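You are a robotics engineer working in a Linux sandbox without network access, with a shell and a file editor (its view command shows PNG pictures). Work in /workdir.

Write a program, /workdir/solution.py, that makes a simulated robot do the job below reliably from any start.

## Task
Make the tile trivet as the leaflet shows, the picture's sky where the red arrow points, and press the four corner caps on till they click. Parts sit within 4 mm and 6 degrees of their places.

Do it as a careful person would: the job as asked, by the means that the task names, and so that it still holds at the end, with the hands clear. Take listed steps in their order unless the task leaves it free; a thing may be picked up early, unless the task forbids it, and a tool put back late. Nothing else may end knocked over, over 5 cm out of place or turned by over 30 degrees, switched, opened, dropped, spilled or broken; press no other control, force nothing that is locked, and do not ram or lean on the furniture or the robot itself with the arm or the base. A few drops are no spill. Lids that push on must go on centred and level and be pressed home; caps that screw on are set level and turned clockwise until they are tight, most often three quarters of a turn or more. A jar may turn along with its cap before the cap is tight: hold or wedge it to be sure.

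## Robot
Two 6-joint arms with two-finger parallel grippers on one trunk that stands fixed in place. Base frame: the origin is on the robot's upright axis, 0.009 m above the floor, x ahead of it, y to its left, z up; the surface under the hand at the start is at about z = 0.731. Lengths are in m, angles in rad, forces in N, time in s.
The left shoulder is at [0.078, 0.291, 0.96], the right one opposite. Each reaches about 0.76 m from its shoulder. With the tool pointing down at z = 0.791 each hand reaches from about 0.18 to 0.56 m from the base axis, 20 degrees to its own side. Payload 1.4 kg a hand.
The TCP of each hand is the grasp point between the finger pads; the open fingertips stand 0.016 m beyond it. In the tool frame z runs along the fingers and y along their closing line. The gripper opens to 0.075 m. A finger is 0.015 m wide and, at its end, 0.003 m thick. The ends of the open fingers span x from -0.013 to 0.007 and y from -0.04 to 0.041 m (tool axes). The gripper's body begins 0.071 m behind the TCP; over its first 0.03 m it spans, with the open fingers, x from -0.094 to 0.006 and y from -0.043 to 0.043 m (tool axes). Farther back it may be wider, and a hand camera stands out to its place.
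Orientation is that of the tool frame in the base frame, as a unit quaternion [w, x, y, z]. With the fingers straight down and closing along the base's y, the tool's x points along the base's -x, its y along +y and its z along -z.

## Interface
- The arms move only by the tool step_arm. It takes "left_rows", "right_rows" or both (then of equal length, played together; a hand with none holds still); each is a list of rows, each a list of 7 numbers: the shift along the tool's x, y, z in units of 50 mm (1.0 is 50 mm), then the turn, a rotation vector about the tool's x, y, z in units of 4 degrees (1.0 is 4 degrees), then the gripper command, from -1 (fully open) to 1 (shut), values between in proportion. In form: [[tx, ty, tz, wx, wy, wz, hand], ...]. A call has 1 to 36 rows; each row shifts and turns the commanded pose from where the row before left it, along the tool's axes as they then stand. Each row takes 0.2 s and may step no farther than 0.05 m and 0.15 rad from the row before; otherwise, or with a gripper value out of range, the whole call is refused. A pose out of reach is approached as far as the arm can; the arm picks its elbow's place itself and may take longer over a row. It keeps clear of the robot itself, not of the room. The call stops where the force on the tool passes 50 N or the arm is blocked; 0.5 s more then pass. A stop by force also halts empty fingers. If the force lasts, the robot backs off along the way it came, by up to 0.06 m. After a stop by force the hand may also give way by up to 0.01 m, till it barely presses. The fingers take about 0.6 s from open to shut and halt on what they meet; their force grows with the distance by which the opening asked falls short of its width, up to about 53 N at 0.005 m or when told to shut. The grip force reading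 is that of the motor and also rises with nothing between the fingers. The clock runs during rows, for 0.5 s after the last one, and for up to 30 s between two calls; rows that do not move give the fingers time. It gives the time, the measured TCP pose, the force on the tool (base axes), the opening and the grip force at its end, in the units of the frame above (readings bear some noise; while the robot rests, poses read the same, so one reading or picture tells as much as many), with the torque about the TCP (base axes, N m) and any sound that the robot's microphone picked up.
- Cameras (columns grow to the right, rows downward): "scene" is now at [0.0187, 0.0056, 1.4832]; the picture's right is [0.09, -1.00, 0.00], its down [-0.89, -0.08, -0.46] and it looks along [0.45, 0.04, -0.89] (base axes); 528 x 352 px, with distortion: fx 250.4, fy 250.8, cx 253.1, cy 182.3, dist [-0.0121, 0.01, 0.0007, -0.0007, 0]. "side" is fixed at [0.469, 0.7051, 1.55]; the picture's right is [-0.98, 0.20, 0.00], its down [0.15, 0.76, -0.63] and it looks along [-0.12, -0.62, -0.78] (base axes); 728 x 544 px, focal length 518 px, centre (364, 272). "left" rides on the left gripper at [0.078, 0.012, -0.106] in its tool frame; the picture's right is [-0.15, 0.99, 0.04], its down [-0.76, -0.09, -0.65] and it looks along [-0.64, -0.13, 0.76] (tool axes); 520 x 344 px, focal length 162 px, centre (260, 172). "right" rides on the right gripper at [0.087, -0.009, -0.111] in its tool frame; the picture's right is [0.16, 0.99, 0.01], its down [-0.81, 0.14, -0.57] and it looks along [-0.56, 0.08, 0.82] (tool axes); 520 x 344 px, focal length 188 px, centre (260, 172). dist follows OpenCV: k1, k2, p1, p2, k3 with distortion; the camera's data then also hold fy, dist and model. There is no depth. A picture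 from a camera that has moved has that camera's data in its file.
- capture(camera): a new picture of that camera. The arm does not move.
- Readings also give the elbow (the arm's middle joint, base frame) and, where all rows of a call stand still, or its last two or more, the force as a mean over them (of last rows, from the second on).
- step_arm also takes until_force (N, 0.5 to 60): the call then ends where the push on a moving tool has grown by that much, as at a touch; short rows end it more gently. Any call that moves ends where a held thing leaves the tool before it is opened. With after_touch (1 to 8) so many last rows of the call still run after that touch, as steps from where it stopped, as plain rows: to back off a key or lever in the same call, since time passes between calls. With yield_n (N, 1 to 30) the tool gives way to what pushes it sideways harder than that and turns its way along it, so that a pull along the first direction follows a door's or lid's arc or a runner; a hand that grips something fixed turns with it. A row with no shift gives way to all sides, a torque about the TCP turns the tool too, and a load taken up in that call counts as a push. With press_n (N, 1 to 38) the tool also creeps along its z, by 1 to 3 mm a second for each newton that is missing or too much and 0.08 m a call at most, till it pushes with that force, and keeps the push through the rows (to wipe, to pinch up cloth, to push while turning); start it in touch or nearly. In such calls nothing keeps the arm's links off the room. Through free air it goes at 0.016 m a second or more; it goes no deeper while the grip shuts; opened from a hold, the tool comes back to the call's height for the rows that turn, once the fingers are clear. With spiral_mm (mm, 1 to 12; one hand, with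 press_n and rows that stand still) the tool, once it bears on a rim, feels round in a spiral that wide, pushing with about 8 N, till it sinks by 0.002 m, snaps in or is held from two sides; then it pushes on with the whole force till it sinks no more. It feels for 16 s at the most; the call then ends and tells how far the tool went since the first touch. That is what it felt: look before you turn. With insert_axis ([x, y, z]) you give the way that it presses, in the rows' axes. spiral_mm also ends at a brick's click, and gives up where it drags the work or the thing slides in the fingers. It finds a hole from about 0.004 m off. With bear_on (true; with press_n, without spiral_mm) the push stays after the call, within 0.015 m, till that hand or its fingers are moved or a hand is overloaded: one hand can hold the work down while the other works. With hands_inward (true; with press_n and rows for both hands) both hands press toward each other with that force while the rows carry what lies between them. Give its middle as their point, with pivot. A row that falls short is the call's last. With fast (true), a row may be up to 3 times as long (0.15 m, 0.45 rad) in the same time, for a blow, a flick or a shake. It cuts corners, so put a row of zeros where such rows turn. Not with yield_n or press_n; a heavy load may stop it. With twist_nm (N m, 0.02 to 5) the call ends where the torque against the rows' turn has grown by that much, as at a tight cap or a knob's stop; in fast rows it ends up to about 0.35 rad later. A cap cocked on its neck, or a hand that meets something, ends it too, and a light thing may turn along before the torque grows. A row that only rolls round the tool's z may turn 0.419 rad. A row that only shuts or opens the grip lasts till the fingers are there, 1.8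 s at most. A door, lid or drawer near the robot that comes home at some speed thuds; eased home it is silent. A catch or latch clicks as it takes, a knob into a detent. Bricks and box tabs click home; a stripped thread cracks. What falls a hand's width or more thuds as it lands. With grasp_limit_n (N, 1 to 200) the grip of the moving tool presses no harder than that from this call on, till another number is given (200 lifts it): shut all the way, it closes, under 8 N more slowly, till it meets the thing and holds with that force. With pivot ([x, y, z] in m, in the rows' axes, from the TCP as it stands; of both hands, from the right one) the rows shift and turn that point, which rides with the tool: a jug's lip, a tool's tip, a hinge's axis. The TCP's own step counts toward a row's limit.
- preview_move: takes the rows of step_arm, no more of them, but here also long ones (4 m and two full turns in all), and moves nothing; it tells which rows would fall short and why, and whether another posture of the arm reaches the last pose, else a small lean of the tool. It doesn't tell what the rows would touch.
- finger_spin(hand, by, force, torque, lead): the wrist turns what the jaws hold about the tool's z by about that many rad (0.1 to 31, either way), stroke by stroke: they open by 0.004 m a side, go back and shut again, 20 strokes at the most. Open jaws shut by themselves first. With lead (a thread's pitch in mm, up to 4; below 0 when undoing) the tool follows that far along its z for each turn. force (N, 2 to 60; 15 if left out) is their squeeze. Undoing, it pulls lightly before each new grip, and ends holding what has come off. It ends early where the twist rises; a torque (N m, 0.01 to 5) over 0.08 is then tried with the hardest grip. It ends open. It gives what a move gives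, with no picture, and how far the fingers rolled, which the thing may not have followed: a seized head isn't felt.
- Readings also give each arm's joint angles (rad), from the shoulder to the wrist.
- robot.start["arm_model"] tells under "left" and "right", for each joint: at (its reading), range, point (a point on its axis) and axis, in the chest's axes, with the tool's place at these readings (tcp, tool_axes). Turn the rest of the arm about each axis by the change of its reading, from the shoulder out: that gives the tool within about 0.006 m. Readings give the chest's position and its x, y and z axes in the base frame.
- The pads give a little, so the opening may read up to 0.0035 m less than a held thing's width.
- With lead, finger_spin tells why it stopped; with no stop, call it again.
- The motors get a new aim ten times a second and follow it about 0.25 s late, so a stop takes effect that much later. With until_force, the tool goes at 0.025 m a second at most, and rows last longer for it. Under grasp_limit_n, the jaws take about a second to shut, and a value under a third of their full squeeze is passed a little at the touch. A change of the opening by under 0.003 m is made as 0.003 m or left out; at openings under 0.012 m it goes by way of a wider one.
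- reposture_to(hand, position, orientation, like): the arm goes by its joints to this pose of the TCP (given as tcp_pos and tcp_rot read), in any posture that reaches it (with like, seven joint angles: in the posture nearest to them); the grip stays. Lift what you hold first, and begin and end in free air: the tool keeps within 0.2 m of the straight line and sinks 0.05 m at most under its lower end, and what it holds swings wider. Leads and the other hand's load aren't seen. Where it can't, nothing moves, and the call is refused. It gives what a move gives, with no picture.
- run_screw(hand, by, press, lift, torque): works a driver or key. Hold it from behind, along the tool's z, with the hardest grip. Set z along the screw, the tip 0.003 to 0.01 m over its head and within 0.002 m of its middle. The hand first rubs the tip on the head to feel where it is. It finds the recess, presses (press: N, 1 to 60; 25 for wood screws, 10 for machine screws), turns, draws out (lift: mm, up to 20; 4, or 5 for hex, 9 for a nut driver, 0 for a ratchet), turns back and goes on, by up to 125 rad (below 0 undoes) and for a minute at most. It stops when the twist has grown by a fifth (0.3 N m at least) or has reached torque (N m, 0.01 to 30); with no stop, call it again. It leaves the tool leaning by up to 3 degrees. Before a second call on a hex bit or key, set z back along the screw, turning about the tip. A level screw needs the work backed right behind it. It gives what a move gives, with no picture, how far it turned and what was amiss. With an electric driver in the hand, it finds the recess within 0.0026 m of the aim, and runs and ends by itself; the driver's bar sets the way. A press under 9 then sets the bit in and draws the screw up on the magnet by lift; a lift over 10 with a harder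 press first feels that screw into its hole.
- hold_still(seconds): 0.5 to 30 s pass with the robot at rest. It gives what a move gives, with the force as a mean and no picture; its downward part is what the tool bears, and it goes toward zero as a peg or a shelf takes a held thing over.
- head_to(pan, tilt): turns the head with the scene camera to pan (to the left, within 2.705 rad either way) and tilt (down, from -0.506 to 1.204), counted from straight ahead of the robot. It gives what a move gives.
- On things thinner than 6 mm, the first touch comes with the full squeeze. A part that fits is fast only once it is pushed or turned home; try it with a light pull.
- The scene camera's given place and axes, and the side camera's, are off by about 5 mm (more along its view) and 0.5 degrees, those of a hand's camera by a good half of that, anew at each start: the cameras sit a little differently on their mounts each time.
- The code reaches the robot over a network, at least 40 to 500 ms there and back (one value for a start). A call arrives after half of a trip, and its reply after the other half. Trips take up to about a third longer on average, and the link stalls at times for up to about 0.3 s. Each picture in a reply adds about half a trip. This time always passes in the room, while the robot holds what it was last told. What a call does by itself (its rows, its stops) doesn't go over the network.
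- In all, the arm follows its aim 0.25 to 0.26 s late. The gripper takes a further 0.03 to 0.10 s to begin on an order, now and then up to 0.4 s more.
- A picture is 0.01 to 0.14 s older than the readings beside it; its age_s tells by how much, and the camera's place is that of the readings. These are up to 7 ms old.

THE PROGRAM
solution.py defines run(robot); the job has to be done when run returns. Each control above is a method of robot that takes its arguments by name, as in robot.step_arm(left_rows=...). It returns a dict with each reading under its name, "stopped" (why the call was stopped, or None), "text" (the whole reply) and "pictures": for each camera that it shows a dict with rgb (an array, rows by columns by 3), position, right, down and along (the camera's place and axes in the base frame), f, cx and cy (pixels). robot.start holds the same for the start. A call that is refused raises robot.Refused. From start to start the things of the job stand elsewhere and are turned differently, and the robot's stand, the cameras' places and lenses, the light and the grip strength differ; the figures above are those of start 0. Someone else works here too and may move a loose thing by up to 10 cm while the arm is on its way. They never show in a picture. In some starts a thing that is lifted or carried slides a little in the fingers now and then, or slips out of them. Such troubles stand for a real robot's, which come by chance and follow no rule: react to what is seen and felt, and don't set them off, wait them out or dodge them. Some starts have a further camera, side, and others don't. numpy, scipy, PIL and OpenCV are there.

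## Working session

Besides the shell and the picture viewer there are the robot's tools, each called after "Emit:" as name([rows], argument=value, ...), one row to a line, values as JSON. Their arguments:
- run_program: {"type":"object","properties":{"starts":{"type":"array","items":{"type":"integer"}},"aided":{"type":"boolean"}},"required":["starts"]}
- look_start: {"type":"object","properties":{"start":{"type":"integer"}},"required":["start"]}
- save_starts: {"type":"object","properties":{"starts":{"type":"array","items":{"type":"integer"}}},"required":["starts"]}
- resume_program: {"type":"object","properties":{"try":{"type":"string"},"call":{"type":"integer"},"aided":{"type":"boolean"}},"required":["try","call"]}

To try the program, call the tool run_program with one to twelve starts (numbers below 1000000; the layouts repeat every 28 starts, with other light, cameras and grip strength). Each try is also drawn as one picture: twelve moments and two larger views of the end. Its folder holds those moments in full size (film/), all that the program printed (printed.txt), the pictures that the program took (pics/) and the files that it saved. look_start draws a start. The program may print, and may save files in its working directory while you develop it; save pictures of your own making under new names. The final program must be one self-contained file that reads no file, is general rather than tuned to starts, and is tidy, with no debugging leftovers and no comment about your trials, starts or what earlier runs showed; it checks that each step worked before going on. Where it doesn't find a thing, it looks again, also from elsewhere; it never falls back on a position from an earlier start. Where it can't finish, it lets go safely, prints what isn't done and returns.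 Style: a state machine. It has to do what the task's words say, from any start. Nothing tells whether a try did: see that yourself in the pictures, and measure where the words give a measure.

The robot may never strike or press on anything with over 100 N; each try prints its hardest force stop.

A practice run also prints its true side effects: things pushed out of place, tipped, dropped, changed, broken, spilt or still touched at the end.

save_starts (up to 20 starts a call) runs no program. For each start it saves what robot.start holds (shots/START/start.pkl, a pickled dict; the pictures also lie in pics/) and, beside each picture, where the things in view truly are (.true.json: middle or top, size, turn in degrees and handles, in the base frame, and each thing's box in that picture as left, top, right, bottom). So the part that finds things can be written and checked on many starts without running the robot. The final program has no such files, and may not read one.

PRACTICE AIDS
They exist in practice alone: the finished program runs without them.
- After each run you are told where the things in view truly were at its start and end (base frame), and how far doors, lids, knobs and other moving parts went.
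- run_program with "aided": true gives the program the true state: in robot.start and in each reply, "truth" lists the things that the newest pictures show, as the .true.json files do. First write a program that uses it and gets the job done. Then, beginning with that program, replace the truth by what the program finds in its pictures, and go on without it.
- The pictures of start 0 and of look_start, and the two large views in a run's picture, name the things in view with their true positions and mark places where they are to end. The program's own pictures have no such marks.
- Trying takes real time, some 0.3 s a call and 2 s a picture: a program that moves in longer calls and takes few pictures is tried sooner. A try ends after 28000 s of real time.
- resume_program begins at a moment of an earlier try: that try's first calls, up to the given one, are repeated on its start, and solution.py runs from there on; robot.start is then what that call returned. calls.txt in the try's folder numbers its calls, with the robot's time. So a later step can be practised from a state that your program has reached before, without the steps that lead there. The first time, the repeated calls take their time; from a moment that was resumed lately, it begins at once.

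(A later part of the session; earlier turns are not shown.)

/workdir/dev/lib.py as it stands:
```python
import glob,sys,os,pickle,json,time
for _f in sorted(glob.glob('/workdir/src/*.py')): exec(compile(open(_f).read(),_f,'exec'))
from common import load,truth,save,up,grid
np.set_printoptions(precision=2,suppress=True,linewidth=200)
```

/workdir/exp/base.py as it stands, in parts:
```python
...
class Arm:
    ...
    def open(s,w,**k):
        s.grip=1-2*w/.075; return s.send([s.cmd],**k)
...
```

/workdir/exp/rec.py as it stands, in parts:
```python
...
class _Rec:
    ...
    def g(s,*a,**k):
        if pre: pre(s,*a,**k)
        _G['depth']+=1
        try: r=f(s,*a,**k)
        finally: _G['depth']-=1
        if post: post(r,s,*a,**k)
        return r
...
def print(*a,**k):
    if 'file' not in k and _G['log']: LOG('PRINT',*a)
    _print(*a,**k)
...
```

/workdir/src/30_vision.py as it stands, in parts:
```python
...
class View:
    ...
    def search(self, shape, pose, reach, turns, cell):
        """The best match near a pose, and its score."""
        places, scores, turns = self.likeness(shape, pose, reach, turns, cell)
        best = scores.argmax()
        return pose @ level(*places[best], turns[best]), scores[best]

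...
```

```bash
cd /workdir && cat src/80*.py src/90*.py; cat exp/rec.py; cat build.py; cat lg
```

```text
# ---------------------------------------------------------------- the job

MOST_SETBACKS, MOST_MOVES, MOST_INSPECTIONS = 12, 50, 4  # for one step of the leaflet


def lookouts(arm, board):
    """Poses well above the table from which the arm's camera sees the board, the best first."""
    random = np.random.default_rng(1)
    x, y, z, turn, tilt, roll = random.uniform([-0.2, -0.2, 0.07, -2.6, -0.3, -0.45],
                                               [0.06, 0.2, 0.18, 2.6, 0.7, 0.45], (8000, 6)).T
    poses = hand_at(shift(*origin(board)) @ level(x, y, z, turn), tilt, roll)
    poses = poses[arm.reaches(poses, 0.1)]
    hand = carried(poses, hand_points(0))
    poses = poses[(hand[..., 0].min(1) > 0.22) & (hand[..., 0].max(1) < board[0, 3] + 0.12)
                  & (hand[..., 2].min(1) > board[2, 3] + 0.06)]
    marks = carried(board, np.c_[tuple(combinations(np.linspace(-0.1, 0.1, 7), np.linspace(-0.08, 0.08, 5), 0))])
    arm.grip(0)
    shown = arm.look().shows(carried(arm.pose @ inverse(poses), marks)).mean(1)
    sight = origin(poses @ arm.mount) - origin(board)
    good = (shown > 0.8) & (length(sight) < 0.33) & (sight[:, 2] > 0.6 * length(sight))
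    if not good.any():
        raise Setback("the board is too far away to look at")
    return poses[good][(length(sight) + length(sight[:, :2]) - 10 * shown)[good].argsort()]


def varied(arm, poses, count):
    """So many of the poses, with postures as different as can be."""
    joints = arm.joints_for(poses) * [3, 2, 1.5, 1.5, 2, 0.8]
    chosen = [length(joints - joints.mean(0)).argmin()]
    while len(chosen) < count:
        chosen.append(length(joints[:, None] - joints[chosen]).min(1).argmax())
    return poses[sorted(chosen, key=lambda index: joints[index, 5])]


class Job(Builder):
    """The state machine. Each state is a method that returns the next one, or None at the end."""

    def __init__(self, robot):
        super().__init__(robot)
        self.steps, self.done = leaflet(MM), []
        self.move = None
        self.setbacks = self.moves = self.unseen = self.inspections_due = 0

    def run(self, state):
        while state:
            try:
                state = state()
            except (Setback, self.robot.Refused) as trouble:
                print("Setback:", trouble)
                self.setbacks += 1
                state = self.recover if self.setbacks < MOST_SETBACKS else self.give_up

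    def measure_up(self):
        """Finds the board, and from views of it the kit's scale and the arms' errors."""
        scene = self.overview([0.0, 0.0, 0.4, -0.4][self.setbacks % 4])
        face = TABLE_HEIGHT + BOARD_HEIGHT * MM
        eye, seen = origin(scene.pose), find_board(scene, board_shape(1), face)
        scale = (eye[2] - face) / (eye[2] - seen[2, 3])
        board = rough = level(*eye + scale * (origin(seen) - eye), heading(seen))
        looks = []
        for arm in self.arms:
            for pose in varied(arm, lookouts(arm, board), 12 + self.setbacks):
                self.call(arm, pose)
                view = arm.look()
                looks.append((arm, arm.joints, arm.mount, view))
        scene = self.overview(self.pan)
        if length(between(seen, find_board(scene, board_shape(1), face))[[0, 1, 5]] * [1, 1, 0.1]) > 3 * MM:
            raise Setback("the board was moved")
        for least in 1, 3, 8:  # each round makes the board easier to find in the next
            board, factor = calibrate(sightings_in(looks, board_shape(scale), board, least), rough)
        table = Table(self.arms, scale * factor, board)
        self.scene_error = (inverse(scene.pose) @ board
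                            @ inverse(find_board(scene, table.board.shape, face)) @ scene.pose)
        table.find_surface(self.overview())
        self.table, self.steps, self.setbacks = table, leaflet(table.unit), 0
        return self.survey

    def survey(self):
        """Brings the knowledge of the table up to date."""
        if not self.steps:
            return self.finish
        table, view = self.table, self.overview()
        table.review(view, undisturbed=not self.setbacks)
        table.discover([view], GOOD_LIKENESS)
        self.unseen = min(self.unseen, len(table.missing()))
        return self.plan if self.wanted() and len(table.missing()) == self.unseen else self.look_around

    def look_around(self):
        """Searches for missing parts from elsewhere: with the head turned, then with the hands."""
        table = self.table
        views = [self.overview(pan) for pan in (0.55, -0.55, 0.0)][::-1]
        table.discover(views, GOOD_LIKENESS)
        if table.missing():
            for arm in self.arms:
                arm.opening, outward = 0, np.sign(SHOULDERS[arm.side][1])
                for y in 0.58, 0.36, 0.12:
                    self.call(arm, hand_at(level(0.32, y * outward, table.height + 0.13, 1.2 * outward)))
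                    views.append(arm.look())
            table.discover(views + [self.view_board()], FAIR_LIKENESS)
        self.unseen = len(table.missing())
        return self.plan

    def plan(self):
        """Chooses the next move: first room and reach for the board, then the leaflet's step."""
        table = self.table
        self.moves += 1
        if self.moves > MOST_MOVES:
            return self.give_up
        board, reserved = table.board.pose, False
        in_the_way = table.lying_in(table.area([table.board], -6 * MM))
        if not in_the_way and step_costs(table, self.steps, board[None]).max() > AWKWARD_SLOT:
            self.move, swept = best_tow(table, self.steps)
            if self.move.cost < 0:
                board, reserved, in_the_way = self.move.goal, swept, table.lying_in(swept)
                if not in_the_way:
                    return self.move_board
        parts = in_the_way or self.wanted()
        if not parts:
            raise Setback(f"no {self.steps[0][0]} in sight")
        if not in_the_way and self.inspections_due and self.laid_tiles() and self.steps[0][0] != "cap":
            return self.inspect
        options, slots = [], dict(self.steps[::-1])
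        for part in parts:
            if not in_the_way:
                options.append((best_build(table, part, slots[part.name]), self.build))
            if min((move.cost for move, _ in options), default=np.inf) > DETOUR_COST:
                options.append((best_detour(table, part, slots[part.name], board, reserved), self.move_over))
        if all(easiest_grasp(table, part, part.pose[None])[0] > AWKWARD_GRASP for part in parts):
            options += [(best_drag(table, part), self.draw_in) for part in parts]
        self.move, state = min(options, key=lambda option: option[0].cost)
        if self.move.cost > HOPELESS:
            self.table.doubt(self.move.part)
            raise Setback(f"cannot get at the {self.move.part.name}")
        return state

    def move_board(self):
        self.tow(self.move)
        self.table.board.pose = self.move.goal
        return self.survey

    def draw_in(self):
        self.drag(self.move)
        return self.survey

    def move_over(self):
        self.pick(self.move)
        self.put_down(self.move.goal)
        return self.survey

    def build(self):
        """Does the leaflet's next step."""
        _, arm, part, _, goal = self.move
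        board = self.table.board
        slot = inverse(board.pose) @ goal
        self.pick(self.move)
        self.travel(arm, raised(goal @ inverse(arm.hold), 0.036))
        self.inspections_due = MOST_INSPECTIONS
        {"rail": self.fit_rail, "tile": self.lay_tile, "cap": self.press_cap}[part.shape.kind](part, slot)
        self.done.append((self.steps.pop(0), part, board.shape))
        part.slot, board.shape = slot, board.shape.joined(part.shape, slot)
        self.setbacks = self.moves = 0
        if part.shape.kind != "tile" or len(self.laid_tiles()) % 4:
            self.inspections_due = 0  # only after a setback or a full row
        return self.survey

    def inspect(self):
        """Looks over the laid tiles; one that has shifted is pushed back, one that is gone laid anew."""
        self.inspections_due -= 1
        board, (gone, shifted) = self.table.board, self.faults()
        in_front = [part for part in self.laid_tiles()[-4:] if part in shifted]
        if gone:
            while gone[0].slot is not None:
                step, part, board.shape = self.done.pop()
                part.slot = None
                self.steps.insert(0, step)
        elif in_front:
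            self.true_up(in_front[0], in_front[0].slot)
        else:
            self.inspections_due = 0
        return self.survey

    def recover(self):
        """Gets the working hand empty and clear of the work."""
        arm, table = self.arm, self.table
        if table is None:
            return self.measure_up
        if arm.holds():
            self.rise(0.03)
            places, cramped = resting_places(table, arm.load)
            cost = (effort(table, table.relief(arm.load), arm, places @ inverse(arm.hold), arm.width + JAW_ROOM)
                    + cramped + 5 * length(origin(places) - origin(arm.pose)))
            self.put_down(places[cost.argmin()])
        elif arm.pose[2, 3] < table.height + 0.12:
            self.let_go()
        arm.load = arm.hold = None
        return self.survey

    def finish(self):
        """Takes a last look at the trivet and clears the hands."""
        self.overview()
        for part in self.faults()[0]:
            print("Not done: the", part.name, "is out of its place")
        self.overview()

    def give_up(self):
        print("Not done:", ", ".join(name for name, _ in self.steps))
        for leave in self.recover, self.overview:
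            try:
                leave()
            except (Setback, self.robot.Refused) as trouble:
                print("While clearing the hands:", trouble)

    def wanted(self):
        """The loose parts that would do for the next step."""
        return [part for part in self.table.loose() if part.name == self.steps[0][0]]

    def laid_tiles(self):
        return [part for part in self.table.built() if part.shape.kind == "tile"]

    def view_board(self):
        """A picture of the whole board from the nearer hand."""
        board = self.table.board.pose
        arm = min(self.arms, key=lambda arm: length(origin(board) - SHOULDERS[arm.side]))
        self.park(arm)
        self.call(arm, lookouts(arm, board)[0])
        return arm.look()

    def faults(self):
        """The laid tiles that are gone, and those that have shifted."""
        view = self.view_board()
        board, gone, shifted = self.sight_board(view), [], []
        for part in self.laid_tiles():
            (x, y, turn), score = self.misplacement(view, board, part, part.slot)
            if score < 0.3:
                gone.append(part)
            elif np.hypot(x, y) > 4 * MM or abs(turn) > 6.5 * DEG:
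                shifted.append(part)
        return gone, shifted
def run(robot):
    job = Job(robot)
    job.run(job.measure_up)
# ---- development wrapper: trace, record, checkpoints
import pickle as _pk, os as _os, time as _tm, sys as _sys
np.set_printoptions(precision=1,suppress=True,linewidth=250)
_U=np.repeat([MM,DEG],3)
class _Rec:
    def __init__(s,robot,n=0):
        s.r=robot; s.start=robot.start; s.Refused=robot.Refused; s.n=n; s.t=0; s.last={}
        s.f=open('rec.pkl','wb'); s.keep('start',{},robot.start)
    def keep(s,name,k,r):
        q={a:b for a,b in r.items() if a not in('pictures',)}
        q['pictures']={c:{a:b for a,b in p.items() if a!='rgb'} for c,p in (r.get('pictures') or {}).items()}
        if name=='capture':
            for c,p in r['pictures'].items(): q['pictures'][c]['png']=cv2.imencode('.png',np.asarray(p['rgb']))[1]
        _pk.dump((s.n,name,k,q),s.f); s.f.flush()
    def __getattr__(s,name):
        def f(**k):
            s.n+=1; r=getattr(s.r,name)(**k); s.t=r.get('time_s',s.t); s.keep(name,k,r)
            if name!='capture': s.last=r
            ex=[l for l in r.get('text','').split('\n') if any(w in l for w in('sound','click','thud','heard'))]
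            if r.get('stopped') or ex: LOG('  !!',r.get('stopped'),ex)
            return r
        return f
_G={'log':None,'rob':None,'depth':0,'draw':None}
def LOG(*a):
    print(_G['rob'].n,' '*_G['depth'],*[round(float(x),2) if isinstance(x,(float,np.floating)) else x for x in a],file=_G['log'],flush=True)
def _wrap(cls,name,pre=None,post=None):
    if not hasattr(cls,name): return
    f=getattr(cls,name)
    def g(s,*a,**k):
        if pre: pre(s,*a,**k)
        _G['depth']+=1
        try: r=f(s,*a,**k)
        finally: _G['depth']-=1
        if post: post(r,s,*a,**k)
        return r
    g.__name__=name; setattr(cls,name,g)
def _fitlog(r,v,sh,g,*a,**k):
    LOG('fit',sh.kind,between(g,r[0])/_U,r[1])
    e=sh.edges_from(origin(inverse(r[0])@v.pose)); P=carried(r[0],e[:,:3])
    with open('fits.pkl','ab') as f: _pk.dump((_G['rob'].n,sh.kind,v.pixels(P).astype(np.float32),v.shows(P),v.pose,g,r[0],sh.unit,sh.size),f)
_wrap(View,'fit',post=_fitlog)
_wrap(View,'search',post=lambda r,v,sh,g,*a:v.pose[2,3]<1.3 and a[-1]!=3*MM and LOG('search',sh.kind,(between(g,r[0])/_U)[[0,1,5]],r[1]))
def _looklog(v,a):
    with open('looks.pkl','ab') as f: _pk.dump((_G['rob'].n,a.side,v.pose,a.pose,a.width),f)
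_wrap(Arm,'look',post=_looklog)
def _n0(s,*a,**k): s._p=s.pose
_wrap(Arm,'nudge',_n0,lambda r,s,v,*a,**k:LOG('nudge',v/MM,k or '','->',(origin(s.pose)-origin(s._p))/MM,between(s._p,s.pose)[3:]/DEG,np.array(r[s.side+'_contact_force'])))
_wrap(Arm,'go',_n0,lambda r,s,g,*a,**k:LOG('go',(origin(g)-origin(s._p))/MM,'left',(origin(g)-origin(s.pose))/MM,between(s.pose,g)[3:]/DEG))
_wrap(Arm,'grip',_n0,lambda r,s,o,**k:LOG('grip',o/MM,s.width/MM,(origin(s.pose)-origin(s._p))/MM))
_wrap(Handler,'travel',lambda s,a,g,*r,**k:LOG('travel',a.side,origin(g)/MM,a.joints_for(g)))
for _n in 'pick put_down let_go touch_down align fit_rail lay_tile push_tile press_cap fingers_to tow drag thread peck true_up view_board'.split():
    _wrap(Job,_n,lambda s,*a,_n=_n,**k:LOG(_n))
_wrap(Job,'offset',post=lambda r,*a:LOG('offset',r.ravel()/MM))
_wrap(Job,'misplacement',post=lambda r,s,v,b,p,sl:LOG('MISPL',p.name,r[0]/[MM,MM,DEG],r[1]))
_wrap(Arm,'press',_n0,lambda r,s,f:LOG('press',f,(origin(s.pose)-origin(s._p))/MM,between(s._p,s.pose)[3:]/DEG,np.array(_G['rob'].last[s.side+'_contact_force']),s.width/MM,s.clicked))
_wrap(Arm,'stir',_n0,lambda r,s,f:LOG('stir',f/MM,(origin(s.pose)-origin(s._p))/MM))
def _d0(T,*a): T._m=T.missing()
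def _d1(r,T,v,least):
    m=T._m; del T._m
    if m: LOG('FOUND',len(v),least,'; '.join(p.name.replace('tile ','t').replace(' of row ','r')+(' none' if p.pose is None else ' %d,%d,%d %d %.2f'%(*(origin(p.pose)-UP*T.height)/MM,heading(p.pose)/DEG,p.score)) for p in m))
_wrap(Table,'discover',_d0,_d1)
_cal=calibrate
def calibrate(si,b):
    r=_cal(si,b); LOG('CAL',origin(r[0])/MM,r[1],[len(v) for v in si.values()])
    for a in si: LOG('CAL',a.side,a.errors/ERROR_SPREAD)
    return r
def _state(name):
    def pre(s):
        LOG('STATE',name,s.steps[0][0] if s.steps else '','t=%d real=%d'%(_G['rob'].t,_tm.time()-_G['t0']))
        if name in('build','move_over','draw_in','move_board'): c=s.move; LOG('STATE  move',c.cost,c.arm.side,c.part.name,origin(c.part.pose)[:2]/MM,round(heading(c.part.pose)/DEG),'->',origin(c.goal)[:2]/MM,round(heading(c.goal)/DEG),'tilt',np.arcsin(c.grasp[2,0])/DEG)
        if name=='plan':
            _os.makedirs('ck',exist_ok=True)
            with open('ck/%d.pkl'%_G['rob'].n,'wb') as f: _P(f).dump({k:v for k,v in s.__dict__.items() if k not in('move',)})
    return pre
class _P(_pk.Pickler):
    def persistent_id(s,o):
        if o is _G['rob']: return 'robot'
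        if isinstance(o,type) and globals().get(o.__name__) is o: return o.__name__
class _L(_pk.Unpickler):
    def persistent_load(s,i): return _G['rob'] if i=='robot' else globals()[i]
for _n in 'measure_up survey plan move_over build recover inspect move_board draw_in look_around finish give_up'.split(): _wrap(Job,_n,_state(_n))
_print=print
def print(*a,**k):
    if 'file' not in k and _G['log']: LOG('PRINT',*a)
    _print(*a,**k)
RESUME=None
def run(robot):
    _G['log']=open('log.txt','w'); _G['t0']=_tm.time(); _G['rob']=rob=_Rec(robot,RESUME[1] if RESUME else 0)
    job=Job(rob); _G['job']=job
    if RESUME:
        job.__dict__.update(_L(open('/workdir/runs/%s/ck/%d.pkl'%RESUME,'rb')).load())
        T=job.table; N=Table(T.arms,T.unit/MM,T.board.pose); T.board.shape=N.board.shape
        for p,q in zip(T.parts,N.parts):
            p.shape=q.shape
            for k,v in q.__dict__.items(): p.__dict__.setdefault(k,v)
            if p.slot is not None: T.board.shape=T.board.shape.joined(p.shape,p.slot)
        for k,v in N.__dict__.items(): T.__dict__.setdefault(k,v)
        if 'after_resume' in globals(): return after_resume(job)
    job.run(job.plan if RESUME else job.measure_up)
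import glob,sys
parts=[open(f).read().strip('\n') for f in sorted(glob.glob('/workdir/src/*.py'))]
for n in sys.argv[1:]:
    parts.append("RESUME=('%s',%s)"%tuple(n.split(':')) if ':' in n else open(f'/workdir/exp/{n}.py').read())
open('/workdir/solution.py','w').write('\n\n\n'.join(parts)+'\n')
compile(open('/workdir/solution.py').read(),'solution.py','exec')
#!/bin/bash
# lg RUN from to [grep]
awk -v a=${2:-0} -v b=${3:-99999} '$1>=a && $1<=b' /workdir/runs/$1/log.txt | sed 's/  */ /g; s/\[ /[/g; s/ \]/]/g; s/-0\.\([] ]\)/0\1/g; s/\.\([] ]\)/\1/g' | grep -E "${4:-.}" | cut -c1-200
```

```bash
cd /workdir && ./lg 023_start14 0 99999 'STATE +move|PRINT Set|!!|CAL' | head -40; ls runs | tail -30; nproc
```

```text
87 CAL [532.5 -8.8 769.4] 0.99 [12, 5]
87 CAL left [-0.1 -1.2 -0.1 -0.5 -0.6 0.4 0.3 0.5 1 -0.3 -1.1 0.4 0.8 -0.2 0.1 0.3 -1.4 1 2.1 0.3 0.1 0]
87 CAL right [0 1.5 -7.1 6 0.1 -1 -0.3 -4.4 4.5 1 -0.5 -4.2 1.1 -0.7 0.2 0.4 1.9 -0.9 -3.1 -0.2 0.7 0]
87 CAL [531 -10.3 757.3] 1.0 [12, 12]
87 CAL left [-0.2 -1.2 0.1 -0.6 -0.6 0.4 0.2 0.3 0.9 -0.2 -1 0.4 0.5 -0.1 0.1 0.3 -1.8 0.9 0.2 0.4 0.3 0]
87 CAL right [-0.2 -1 -1.1 2.9 0.1 -0.9 0.5 0.3 2.3 -0.5 0.6 -2.5 -0.7 -0.9 0.6 0.3 2.8 -0.7 -0.3 0.2 0.1 0]
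87 CAL [531 -10.3 757.3] 1.0 [12, 12]
87 CAL left [-0.2 -1.2 0.1 -0.6 -0.6 0.4 0.2 0.3 0.9 -0.2 -1 0.4 0.5 -0.1 0.1 0.3 -1.8 0.9 0.2 0.4 0.3 0]
87 CAL right [-0.2 -1 -1.1 2.9 0.1 -0.9 0.5 0.3 2.3 -0.5 0.6 -2.5 -0.7 -0.9 0.6 0.3 2.8 -0.7 -0.3 0.2 0.1 0]
89 STATE move_over short rail t=111 real=154
89 STATE move 4.41 left long rail [298 -34] 80 -> [300 -80] 105 tilt -0.0
108 STATE move_over short rail t=180 real=192
108 STATE move 5.0 left short rail [382 -46] 87 -> [360 380] 180 tilt -0.0
130 STATE move_board short rail t=213 real=226
130 STATE move -275.87 left board [531 -10.3] -78 -> [428.5 17] -63 tilt -0.0
147 STATE move_board short rail t=241 real=254
147 STATE move -8.85 right board [432.1 27.9] -57 -> [414.9 0.3] -63 tilt -0.0
162 STATE move 0.04 left short rail [361.5 380.8] 180 -> [382 91.1] -156 tilt -0.0
206 STATE move_over short rail t=309 real=325
206 STATE move 4.95 left short rail [386 230] -86 -> [340 140] 30 tilt -0.0
226 STATE move 0.75 right short rail [339.6 140] 30 -> [465.5 -94.1] 24 tilt -10.0
239 PRINT Setback: something is in the hand's way
246 STATE move 0.74 right short rail [331.7 140.7] 30 -> [465.6 -94.1] 24 tilt -10.0
312 PRINT Setback: the rail does not go all the way down
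317 STATE move_over short rail t=453 real=456
317 STATE move 4.7 right short rail [473.1 -97.5] 27 -> [400 -420] -15 tilt -0.0
345 STATE move 0.04 right short rail [400.3 -420.5] -15 -> [472.6 -110.9] 26 tilt -0.0
418 PRINT Setback: the rail does not go all the way down
423 STATE move_over short rail t=571 real=567
423 STATE move 4.67 right short rail [477.3 -111.6] 26 -> [400 -420] -15 tilt -0.0
449 STATE move_over short rail t=604 real=600
449 STATE move 4.61 right long rail [458 -274] 85 -> [540 -400] -15 tilt -0.0
462 PRINT Setback: something is in the hand's way
469 STATE move 0.04 right short rail [402.1 -420.8] -15 -> [459.6 -156] 19 tilt -0.0
531 PRINT Setback: the rail does not go all the way down
536 STATE move_over short rail t=707 real=693
536 STATE move 4.65 right short rail [461.6 -155.3] 19 -> [460 -460] 45 tilt -0.0
566 STATE move_over short rail t=743 real=729
566 STATE move 4.44 right long rail [464.9 -286] 84 -> [420 -400] 45 tilt -0.0
592 STATE move 0.04 right short rail [463.6 -459.4] 45 -> [454.6 -171.3] 18 tilt -0.0
019_start1
019_start11
019_start12
019_start14
019_start2
019_start4
019_start6
019_start7
019_start8
019_start9
020_start16
020_start17
020_start19
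020_start20
020_start22
020_start23
020_start24
020_start25
020_start26
020_start27
021_start25
021_start7
022_start13
022_start14
022_start22
022_start3
023_start13
023_start14
023_start22
023_start3
2
```

```bash
cd /workdir && ./lg 023_start14 226 316 | grep -v -E 'search|offset' | head -150
```

```text
226 fit board [-3.1 -1.5 0 0 0 0] 0.82
226 STATE plan short rail t=340 real=356
226 STATE build short rail t=340 real=356
226 STATE move 0.75 right short rail [339.6 140] 30 -> [465.5 -94.1] 24 tilt -10.0
226 pick
226 travel right [327.8 133 808] [1 1.1 0.8 0.9 -0.1 -0.4]
228 go [1.5 -0.2 -3.4] left [1 -0.7 -2] [0.2 0.2 0]
229 fit rail [-0.4 0.4 -0.4 0 0.1 -0.1] 0.88
230 go [-6.2 -0.9 -29.1] left [-2.1 1.4 1] [-0.1 -0.1 -0.1]
231 fit rail [0.1 -0.3 0 0 0.1 0.1] 0.78
232 go [-2.6 2.5 1] left [1.5 -1.1 0.4] [-0.2 0 0]
233 fit rail [-0.2 0 0.1 0 0 0] 0.93
234 go [1.3 -1.2 -17.7] left [0.1 -1.9 -4.8] [0.1 0.1 0]
235 go [0.1 -1.9 -4.8] left [-0.2 -1.6 -4.6] [0.6 0.1 0.1]
236 go [-0.2 -1.6 -4.6] left [-0.4 -1.2 -4.7] [0.6 0.5 -0.1]
237 go [-0.4 -1.2 -4.7] left [-0.2 -1.2 -3.6] [0.3 -0.1 -0.2]
238 go [-0.2 -1.2 -3.6] left [-0.6 -0.8 -3.5] [0.3 0.2 -0.1]
239 go [-0.6 -0.8 -3.5] left [0.8 -1.3 -3.1] [0.1 0.5 0.2]
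239 PRINT Setback: something is in the hand's way
239 STATE recover short rail t=357 real=370
239 let_go
240 grip 32.9 32.8 [-0.8 2.1 0.5]
241 go [0 0 25] left [0.5 6.9 20.1] [-1.8 -1.1 0.1]
242 go [0.5 6.9 20.1] left [-0.2 2.3 5.9] [-0.7 -0.4 0.2]
243 go [-0.2 2.3 5.9] left [0.1 0.8 0.9] [-0.3 -0.3 0]
243 STATE survey short rail t=362 real=374
243 travel right [200 -560 976] [-1.1 0.2 1.6 1.2 0 0.1]
245 go [2.7 1 6.4] left [-1.3 0.2 -2.5] [0 0 -0.2]
246 fit board [-3 -1.5 0 0 0 0] 0.82
246 STATE plan short rail t=368 real=379
246 STATE build short rail t=368 real=380
246 STATE move 0.74 right short rail [331.7 140.7] 30 -> [465.6 -94.1] 24 tilt -10.0
246 pick
246 travel right [320 133.8 807.8] [1 1.1 0.9 0.9 -0.1 -0.5]
248 go [2.8 0.8 -1] left [0.7 -0.8 -0.4] [0 -0.1 0]
249 fit rail [-0.2 -0.1 1 0 -0.1 0] 0.93
250 go [0.6 -1.1 -26.1] left [0.1 -0.1 0] [-0.2 0.1 -0.1]
251 fit rail [0.1 0.1 -0.8 0 0.1 0] 0.88
252 go [0.3 0 -19.1] left [0.6 -0.3 -4.6] [0 -0.4 0.1]
253 go [0.6 -0.3 -4.6] left [0.1 0.2 -4.1] [0 0 0.1]
254 go [0.1 0.2 -4.1] left [-0.1 0.2 -4.1] [-0.1 0.1 -0.2]
255 go [-0.1 0.2 -4.1] left [0.2 0.1 -3.7] [0.1 0 0]
256 go [0.2 0.1 -3.7] left [0 0.4 -3.2] [0.1 0 -0.2]
257 go [0 0.4 -3.2] left [-0.8 0.6 -3.2] [-0.1 0 0.1]
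258 go [-0.8 0.6 -3.2] left [0 0 -3] [-0.1 -0.1 0.1]
259 grip 0.0 17.9 [0.5 0.9 0.1]
260 go [0 0 20] left [0.6 0 17.8] [0.2 0 0]
261 fit rail [0.7 0.1 -0.4 0 -1.1 -0.4] 0.9
261 travel right [453.8 -99.6 816] [0.5 0.8 1.4 0.7 0 0]
263 go [-3.1 -2 10.8] left [1 1 -0.8] [-0.2 0.3 -0.1]
263 fit_rail
263 thread
263 align
264 fit rail [0.5 0 -0.2 0.1 -0.1 -0.2] 0.92
264 fit board [-1.1 0.3 -0.6 0 -0.1 0.9] 0.92
265 go [7 -3.7 -12.1] left [2.1 0.7 -1.5] [0 -0.2 -0.1]
266 go [2.1 0.7 -1.5] left [-1.1 0.5 0.7] [0 -0.1 0.4]
267 fit rail [0.1 0.4 0 0 -0.2 0.1] 0.88
267 fit board [-0.1 0.7 -1.4 -0.1 -0.1 -0.4] 0.93
268 nudge [0 0 -15] -> [0 0.7 -14.6] [-0.2 -0.3 0.1] [0.3 -0.2 0.3]
268 touch_down
269 nudge [0 0 -12.4] -> [0.2 0 -8.7] [0 -0.2 0] [-0.8 1.1 1.5]
270 nudge [0 0 -2] -> [0 0 -0.2] [0 0 0.1] [-2.3 -0.8 2.3]
270 let_go
271 grip 23.9 24.1 [0.1 0.2 -1.1]
272 go [0 0 25] left [0.7 0.9 4] [0.1 -0.4 0.1]
272 fingers_to
272 travel right [472.6 -97.6 820.5] [0.5 1 1 1 0 0]
274 go [-0.2 1.6 0.9] left [-0.4 -0.6 -0.4] [-0.1 0.3 0]
275 fit board [-0.9 0.2 -1 0.2 -0.1 0] 0.92
276 go [7.1 -2.4 -9.3] left [0.5 -2.9 0.3] [0 -0.2 0.4]
277 go [0.5 -2.9 0.3] left [-0.4 1.9 0.3] [0 -0.2 0]
278 go [-0.4 1.9 -13.7] left [-1.1 0.3 -4] [0 0.4 -0.5]
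279 go [-1.1 0.3 -4] left [1.6 -0.9 1.9] [-0.1 -0.2 0.1]
280 go [1.6 -0.9 1.9] left [0.7 -1.1 1.6] [0 -0.2 0.1]
281 go [0.7 -1.1 1.6] left [-1 -0.1 -1.3] [-0.1 0 0.1]
282 nudge [0 0 -24] -> [-1.5 -0.4 -7.7] [-0.1 -0.1 0.1] [2.1 0.4 7.7]
283 go [0 0 25] left [-3.4 -1.1 15.2] [0 0.5 0.1]
284 go [-3.4 -1.1 15.2] left [2.5 1.8 4.3] [0 -0.6 -0.1]
284 fingers_to
284 travel right [535.4 -74.6 821.5] [0.3 0.9 1.1 0.9 0.2 -1.9]
286 go [-0.8 -0.6 -3.4] left [-1 -0.6 -1.8] [0.1 0 0.1]
287 fit board [-0.2 0.1 0.2 0.5 0 0.5] 0.87
288 go [0.7 2.1 -9.1] left [0.5 0.4 0.3] [-0.2 0 -0.3]
289 go [0.5 0.4 -13.7] left [1 0.2 0.3] [0.2 -0.2 0.1]
290 nudge [0 0 -24] -> [0.3 1.6 -8.5] [0 0.5 -0.2] [-1.3 -1.7 6.3]
291 go [0 0 25] left [2.7 1.2 19.7] [-0.5 0.3 -0.2]
292 go [2.7 1.2 19.7] left [-1.3 -0.1 -1.2] [-0.1 0.1 -0.1]
292 fingers_to
292 travel right [427.1 -124.1 820.5] [0.4 0.5 1.8 0.7 0 -2]
294 go [-2.4 -1.8 -1] left [0.3 -1 -0.1] [0.3 0.1 0.3]
295 fit board [0.4 0.3 -0.6 0.1 -0.4 0.2] 0.86
296 go [-10.5 1.7 -8] left [2.2 2.7 1.5] [0 -0.1 0]
297 go [2.2 2.7 1.5] left [0.4 1 -0.7] [0.1 0.2 0]
298 go [0.4 1 -14.7] left [-0.6 -1.9 -1.2] [-0.1 0.1 0]
299 go [-0.6 -1.9 -1.2] left [1.2 -0.5 1] [-0.2 -0.2 0.3]
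300 go [1.2 -0.5 1] left [-0.3 1.4 1.2] [0.1 -0.1 -0.1]
301 go [-0.3 1.4 1.2] left [-0.5 1.3 -0.3] [-0.1 0 -0.3]
302 nudge [0 0 -24] -> [2.7 1.2 -8.5] [-0.5 0.1 -0.2] [-1.9 -2.2 9.3]
303 go [0 0 25] left [3.8 0.5 15.8] [-0.6 0.4 0]
304 go [3.8 0.5 15.8] left [0 0.6 -0.1] [0 0 0.1]
304 fingers_to
304 travel right [471.7 -93.9 820.5] [0.4 0.8 1.3 0.9 0 -1.4]
306 go [-0.5 0.3 -1] left [0.3 -0.3 0.4] [-0.6 0.1 0]
307 fit board [-0.5 0.1 -1.7 0 -0.2 -0.1] 0.85
308 go [4.7 -2.4 -8.9] left [-1.1 0.2 -1.7] [0.3 0.1 0]
309 go [-1.1 0.2 -15.7] left [-0.8 0.2 0.1] [0.1 0.1 0]
310 nudge [0 0 -24] -> [0 0.7 -6.7] [-0.1 0.5 0] [-1 -0.3 9.5]
311 go [0 0 25] left [1.7 0.7 18.9] [-0.7 -0.1 -0.1]
312 go [1.7 0.7 18.9] left [-1 0.1 1.2] [0.2 -0.1 -0.2]
312 PRINT Setback: the rail does not go all the way down
312 STATE recover short rail t=446 real=450
312 let_go
313 grip 6.0 5.9 [1.3 -1.1 1.4]
314 go [0 0 25] left [0.9 0.3 0.9] [0.1 -0.1 0]
314 STATE survey short rail t=448 real=451
314 travel right [200 -560 976] [-1.1 0.2 1.6 1.2 0 0.1]
316 go [-1.5 0.1 -0.6] left [0.9 -0.2 1.1] [-0.1 0 0.3]
```

```bash
cd /workdir && cat > dev/gapstat.py <<'EOF'
import re,glob,os,numpy as np
num=lambda s:[float(x) for x in re.findall(r'-?\d+\.?\d*',s)]
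for d in sorted(glob.glob('/workdir/runs/0[12]*')):
    f=d+'/log.txt'
    if not os.path.exists(f) or int(os.path.basename(d)[:3])<17: continue
    side=None;left=None;g={'left':[],'right':[]};cal={}
    for l in open(f):
        m=re.search(r'travel (left|right)',l)
        if m: side=m.group(1)
        m=re.search(r'CAL (left|right) (.*)',l)
        if m: cal[m.group(1)]=num(m.group(2))
        m=re.search(r' go .* left \[(.*?)\]',l)
        if m: left=num(m.group(1))
        m=re.search(r'nudge \[(.*?)\].*-> \[(.*?)\]',l)
        if m and abs(num(m.group(1))[2]+24)<0.01:
            g[side].append(12-left[2]+num(m.group(2))[2])
    print(os.path.basename(d),*['%s %s cam %s'%(s[0],np.round(np.median(v),1) if v else '-',np.round(np.array(cal[s][10:13])*3,1) if s in cal else '') for s,v in g.items()])
EOF
python dev/gapstat.py
```

```text
017_start0 l -2.8 cam [-1.2 -0.6 -3.6] r -1.1 cam [ 0.3 -0.3 -0.9]
017_start18 l -0.6 cam [-0.3  2.7 -0. ] r -2.7 cam [ 3.   2.1 -6.3]
018_start13 l - cam [-4.2  0.  -0.3] r -1.7 cam [-0.6  2.1 -0.9]
018_start18 l -1.5 cam [-0.   2.7  0. ] r -2.5 cam [ 2.7  1.5 -6.3]
018_start3 l -2.3 cam [-1.8  1.8 -1.8] r 0.4 cam [-1.5 -1.8  0. ]
018_start5 l -2.0 cam [-1.8 -0.3  2.1] r -1.7 cam [-3.   3.9  2.7]
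021_start25 l - cam [-2.7  2.1 -3.3] r - cam [-1.2  4.5  4.2]
021_start7 l - cam [ 0.3  0.9 -2.7] r - cam [-1.2  1.5  0.6]
022_start13 l - cam [-4.2  0.3 -0.6] r - cam [-0.6  2.4 -1.5]
022_start14 l - cam  r - cam 
022_start22 l - cam [-3.6 -2.4  7.2] r - cam [ 0.9  1.8 -3.3]
022_start3 l - cam [-1.8  2.4 -2.1] r - cam [-1.8 -1.8  0.6]
023_start13 l - cam [-4.2 -0.3  0.6] r -2.0 cam [-0.3  1.8 -0.6]
023_start14 l -2.2 cam [-3.   1.2  1.5] r 4.6 cam [ 1.8 -7.5 -2.1]
023_start22 l -1.8 cam [-3.6 -2.7  7.5] r -2.2 cam [ 0.9  1.8 -3. ]
023_start3 l -0.1 cam [-1.8  1.2 -0.6] r -0.1 cam [-1.8 -2.1  0.9]
```

```bash
cd /workdir && for d in runs/0*; do f=$d/log.txt; [ -f $f ] && awk -v d=$(basename $d) '/ grip 0.0 /{g=$1} / (pick|align|put_down|thread|peck|travel)/{if($2!="travel"||last=="pick")last=$2} /PRINT Setback.*(slipped|shifted)/{print d,$1,"after",$1-g,last,$5,$6,$7,$8,$9,$10,$11,$12} / !! .*(left|leaves|slip)/{print d,$0}' $f | cut -c1-170; done | tail -50; grep -h -i -E "slip|slid" runs/*/printed.txt | sort | uniq -c | head
```

```text
011_start15 134 after 2 travel short rail slipped out    
017_start0 1022       !! stopped in row 5 (left hand): the held thing left the tool; the commanded pose is now the measured one []
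018_start13 99       !! stopped in row 7 (right hand): the held thing left the tool; the commanded pose is now the measured one []
018_start13 569      !! stopped in row 5 (right hand): the held thing left the tool; the commanded pose is now the measured one []
018_start13 623      !! stopped in row 7 (right hand): the held thing left the tool; the commanded pose is now the measured one []
018_start13 891       !! stopped in row 3 (right hand): the held thing left the tool; the commanded pose is now the measured one []
018_start5 1282       !! stopped in row 10 (left hand): the force on the tool passed its limit at 53 N (the readings are from after the stop); the commanded pose is now t
023_start13 334       !! stopped in row 3 (right hand): the held thing left the tool; the commanded pose is now the measured one []
023_start13 707      !! stopped in row 11 (right hand): the held thing left the tool; the commanded pose is now the measured one []
023_start22 861      !! stopped in row 4 (left hand): the held thing left the tool; the commanded pose is now the measured one []
023_start3 1136        !! stopped in row 1 (left hand): the force on the tool passed its limit at 113 N (the readings are from after the stop); the commanded pose is now 
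      1 Setback: the short rail slipped out
```

```bash
cd /workdir && ls runs/023_start13; for d in runs/01[4-8]* runs/023*; do echo $(basename $d) $(grep -c 'pick$' $d/log.txt) $(grep -c 'PRINT Setback' $d/log.txt) $(grep STATE $d/log.txt | grep -v ' move ' | tail -1); done; cat dev/rv.py; cat dev/sub.py
```

```text
calls.txt
ck
film
film.png
fits.pkl
log.txt
looks.pkl
pics
printed.txt
rec.pkl
solution.py
014_start15 11 8 201 STATE carry 0.3 right long rail [ 442. -606.] -> [ 496.2 -113.9] tilt 0.0
014_start21 3 10 269 STATE plan short rail t=359 real=371
015_start15 16 8 442 STATE carry 5.61 left tile 1 of row 2 [179. 141.] -> [280. 60.] tilt -30.0
016_start15 2 0 497 STATE tow
017_start0 30 5 1278 STATE finish t=1750 real=1522
017_start18 38 17 1712 STATE recover tile 4 of row 3 t=2640 real=2189
018_start13 46 18 2279 STATE recover cap t=3404 real=2892
018_start18 32 13 1507 STATE recover cap t=2341 real=2072
018_start3 44 16 1949 STATE recover cap t=3052 real=2957
018_start5 32 3 1406 STATE finish t=2410 real=2382
023_start13 27 13 926 STATE recover tile 4 of row 2 t=1268 real=1262
023_start14 27 12 1283 STATE recover short rail t=1581 real=1485
023_start22 28 4 1259 STATE finish t=1842 real=1850
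023_start3 40 14 1300 STATE recover long rail t=1927 real=1807
from lib import *
from replay import records,pic,stream,dots
class _L(pickle.Unpickler):
    def persistent_load(s,i): return None if i=='robot' else globals()[i]
def ck(run,n=None):
    fs=sorted(glob.glob(f'/workdir/runs/{run}/ck/*.pkl'),key=lambda f:int(os.path.basename(f)[:-4]))
    if n: fs=[f for f in fs if int(os.path.basename(f)[:-4])<=n][-1:] or fs
    return _L(open(fs[0],'rb')).load()
class Cam:
    def capture(s,camera): return {'pictures':{camera:s.p}}
def views(run):
    """call -> View (with .tool, .side)"""
    J=ck(run); arms={a.side:a for a in J['arms']}; out={}; cam=Cam()
    for n,name,k,r in records(run):
        if name=='step_arm':
            for s,a in arms.items():
                if s+'_rows' in k: a.note(r)
        if name=='capture':
            c,cam.p=pic(r)
            if c in arms: a=arms[c]; a.robot=cam; v=a.look(); v.tool=a.pose; v.width=a.width
            else: v=View(cam.p,camera_pose(cam.p)@J['scene_error'])
            v.side=c; v.truth=r.get('truth'); out[n]=v
    return out
def rect(v,plane,x0,x1,y0,y1,unit,k=8,tick=5):
    im=v.from_above(plane,np.arange(x0,x1,1/k)*unit,-np.arange(-y1,-y0,1/k)*unit)[0].clip(0,255).astype(np.uint8)
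    for x in range(-(-x0//tick)*tick,x1,tick):
        for y in range(-(-y0//tick)*tick,y1,tick): cv2.circle(im,((x-x0)*k,(y1-y)*k),2 if x%10==0 and y%10==0 else 1,(0,255,0),-1)
        if x%10==0: cv2.putText(im,str(x),((x-x0)*k-12,12),0,.4,(255,255,0))
    return im
def over(v,items,crop=(0,0,520,344),z=2):
    im=up(v.rgb.astype(np.uint8)[crop[1]:crop[3],crop[0]:crop[2]],z)
    for i,(sh,p) in enumerate(items):
        P=carried(p,sh.edges_from(origin(inverse(p)@v.pose))[:,:3]); dots(im,v.pixels(P)[v.shows(P)],np.array(crop),z,[(0,255,0),(0,200,255),(255,0,255)][i%3])
    return im
def sub(f,a,b):
    import glob
    f=glob.glob('/workdir/src/%s*.py'%f)[0] if f[0].isdigit() else f
    s=open(f).read(); assert s.count(a)==1,(f,a,s.count(a)); open(f,'w').write(s.replace(a,b))
def span(f,a,b,new):
    import glob
    f=glob.glob('/workdir/src/%s*.py'%f)[0] if f[0].isdigit() else f
    s=open(f).read(); assert s.count(a)==1,(f,a,s.count(a)); i=s.index(a); j=s.index(b,i+1) if b else len(s); open(f,'w').write(s[:i]+new+s[j:])
```

```bash
cd /workdir && for x in "017_start0 1022" "018_start13 99" "018_start13 569" "018_start13 623" "018_start13 891" "023_start13 334" "023_start13 707" "023_start22 861"; do set -- $x; echo "== $x"; ./lg $1 $(($2-40)) $2 'STATE +move' | tail -1; ./lg $1 $(($2-3)) $2 'go|travel|nudge|grip|align|press' | tail -3 | cut -c1-90;  ./lg $1 $2 $(($2+30)) 'FOUND' | head -2; done
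```

```text
== 017_start0 1022
993 STATE move 0.07 left tile 4 of row 3 [400.7 -81.3] -150 -> [379.4 29.2] -85 tilt -0.0
1019 travel left [355.6 -82.9 796.6] [-0.8 1.1 1 1.1 0 1.4]
1021 go [0.8 0.5 1.9] left [1 -1.4 1.3] [0.2 0.1 -0.1]
1022 let_go
1027 FOUND 1 0.68 t4r3 362,-82,0 26 0.85
== 018_start13 99
89 STATE move 4.95 right long rail [378 -162] 85 -> [300 -520] 60 tilt -0.0
97 go [0 0 20] left [1.3 0.3 1.4] [-0.1 0.4 0.1]
98 travel right [305.4 -509.2 816.7] [-0.6 0.4 2.1 0.6 0 1.7]
99 let_go
104 FOUND 1 0.68 short rail 260,-452,0 67 0.86; long rail 374,-310,0 79 0.79
== 018_start13 569
554 STATE move 0.06 right tile 1 of row 2 [482 -1.7] -60 -> [455.5 -120.8] -79 tilt -0.0
567 go [0 0 20] left [0.3 0.7 4.4] [-0.4 0.2 0]
568 travel right [455.4 -117.8 820.9] [0.3 0.7 1.5 0.9 0 -1.7]
569 let_go
574 FOUND 1 0.68 t1r2 458,-123,13 -81 0.69
== 018_start13 623
613 STATE move 0.06 right tile 1 of row 2 [421.8 -18] 180 -> [455.5 -120.9] -79 tilt -0.0
621 go [0 0 20] left [2.1 0.6 6.1] [-0.2 -0.7 0.1]
622 travel right [456.3 -124.4 820] [0.5 0.8 1.4 0.9 0 1.3]
623 let_go
628 FOUND 1 0.68 t1r2 433,-46,0 -153 0.85
== 018_start13 891
880 STATE move 0.06 right tile 1 of row 3 [399.7 99.5] 120 -> [409.4 -129] -79 tilt -0.0
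889 go [0.8 1.1 1.3] left [0.5 -0.9 0.9] [-0.1 0 0.1]
890 grip 0.0 45.9 [-0.1 -0.2 0.9]
891 let_go
== 023_start13 334
323 STATE move 4.66 right tile 2 of row 1 [482 -614] -129 -> [460 -600] -120 tilt -20.0
332 go [-2 0.4 -4.5] left [-0.6 -0.2 0.2] [0 0.1 -0.2]
333 grip 0.0 45.9 [0.5 -0.8 0.2]
334 let_go
== 023_start13 707
696 STATE move 0.06 right tile 4 of row 2 [408.6 -504.5] -144 -> [481.6 -262.9] -80 tilt -0.0
705 go [0 0 20] left [1.2 -0.5 1.9] [-0.5 0.2 0]
706 travel right [480.8 -258.2 818.6] [0 0.7 1.5 0.9 0 -1.4]
707 let_go
712 FOUND 1 0.68 t4r2 482,-269,13 -75 0.81
722 FOUND 1 0.68 t4r2 482,-269,13 -75 0.81
== 023_start22 861
844 STATE move 0.06 left tile 2 of row 3 [442.7 -59.7] 30 -> [410.6 170.7] -88 tilt -0.0
859 go [0 0 20] left [1.7 -1.3 1.8] [-0.5 0.1 0]
860 travel left [411.5 165.4 804.5] [-0.3 0.5 1.9 0.7 0 1.9]
861 let_go
```

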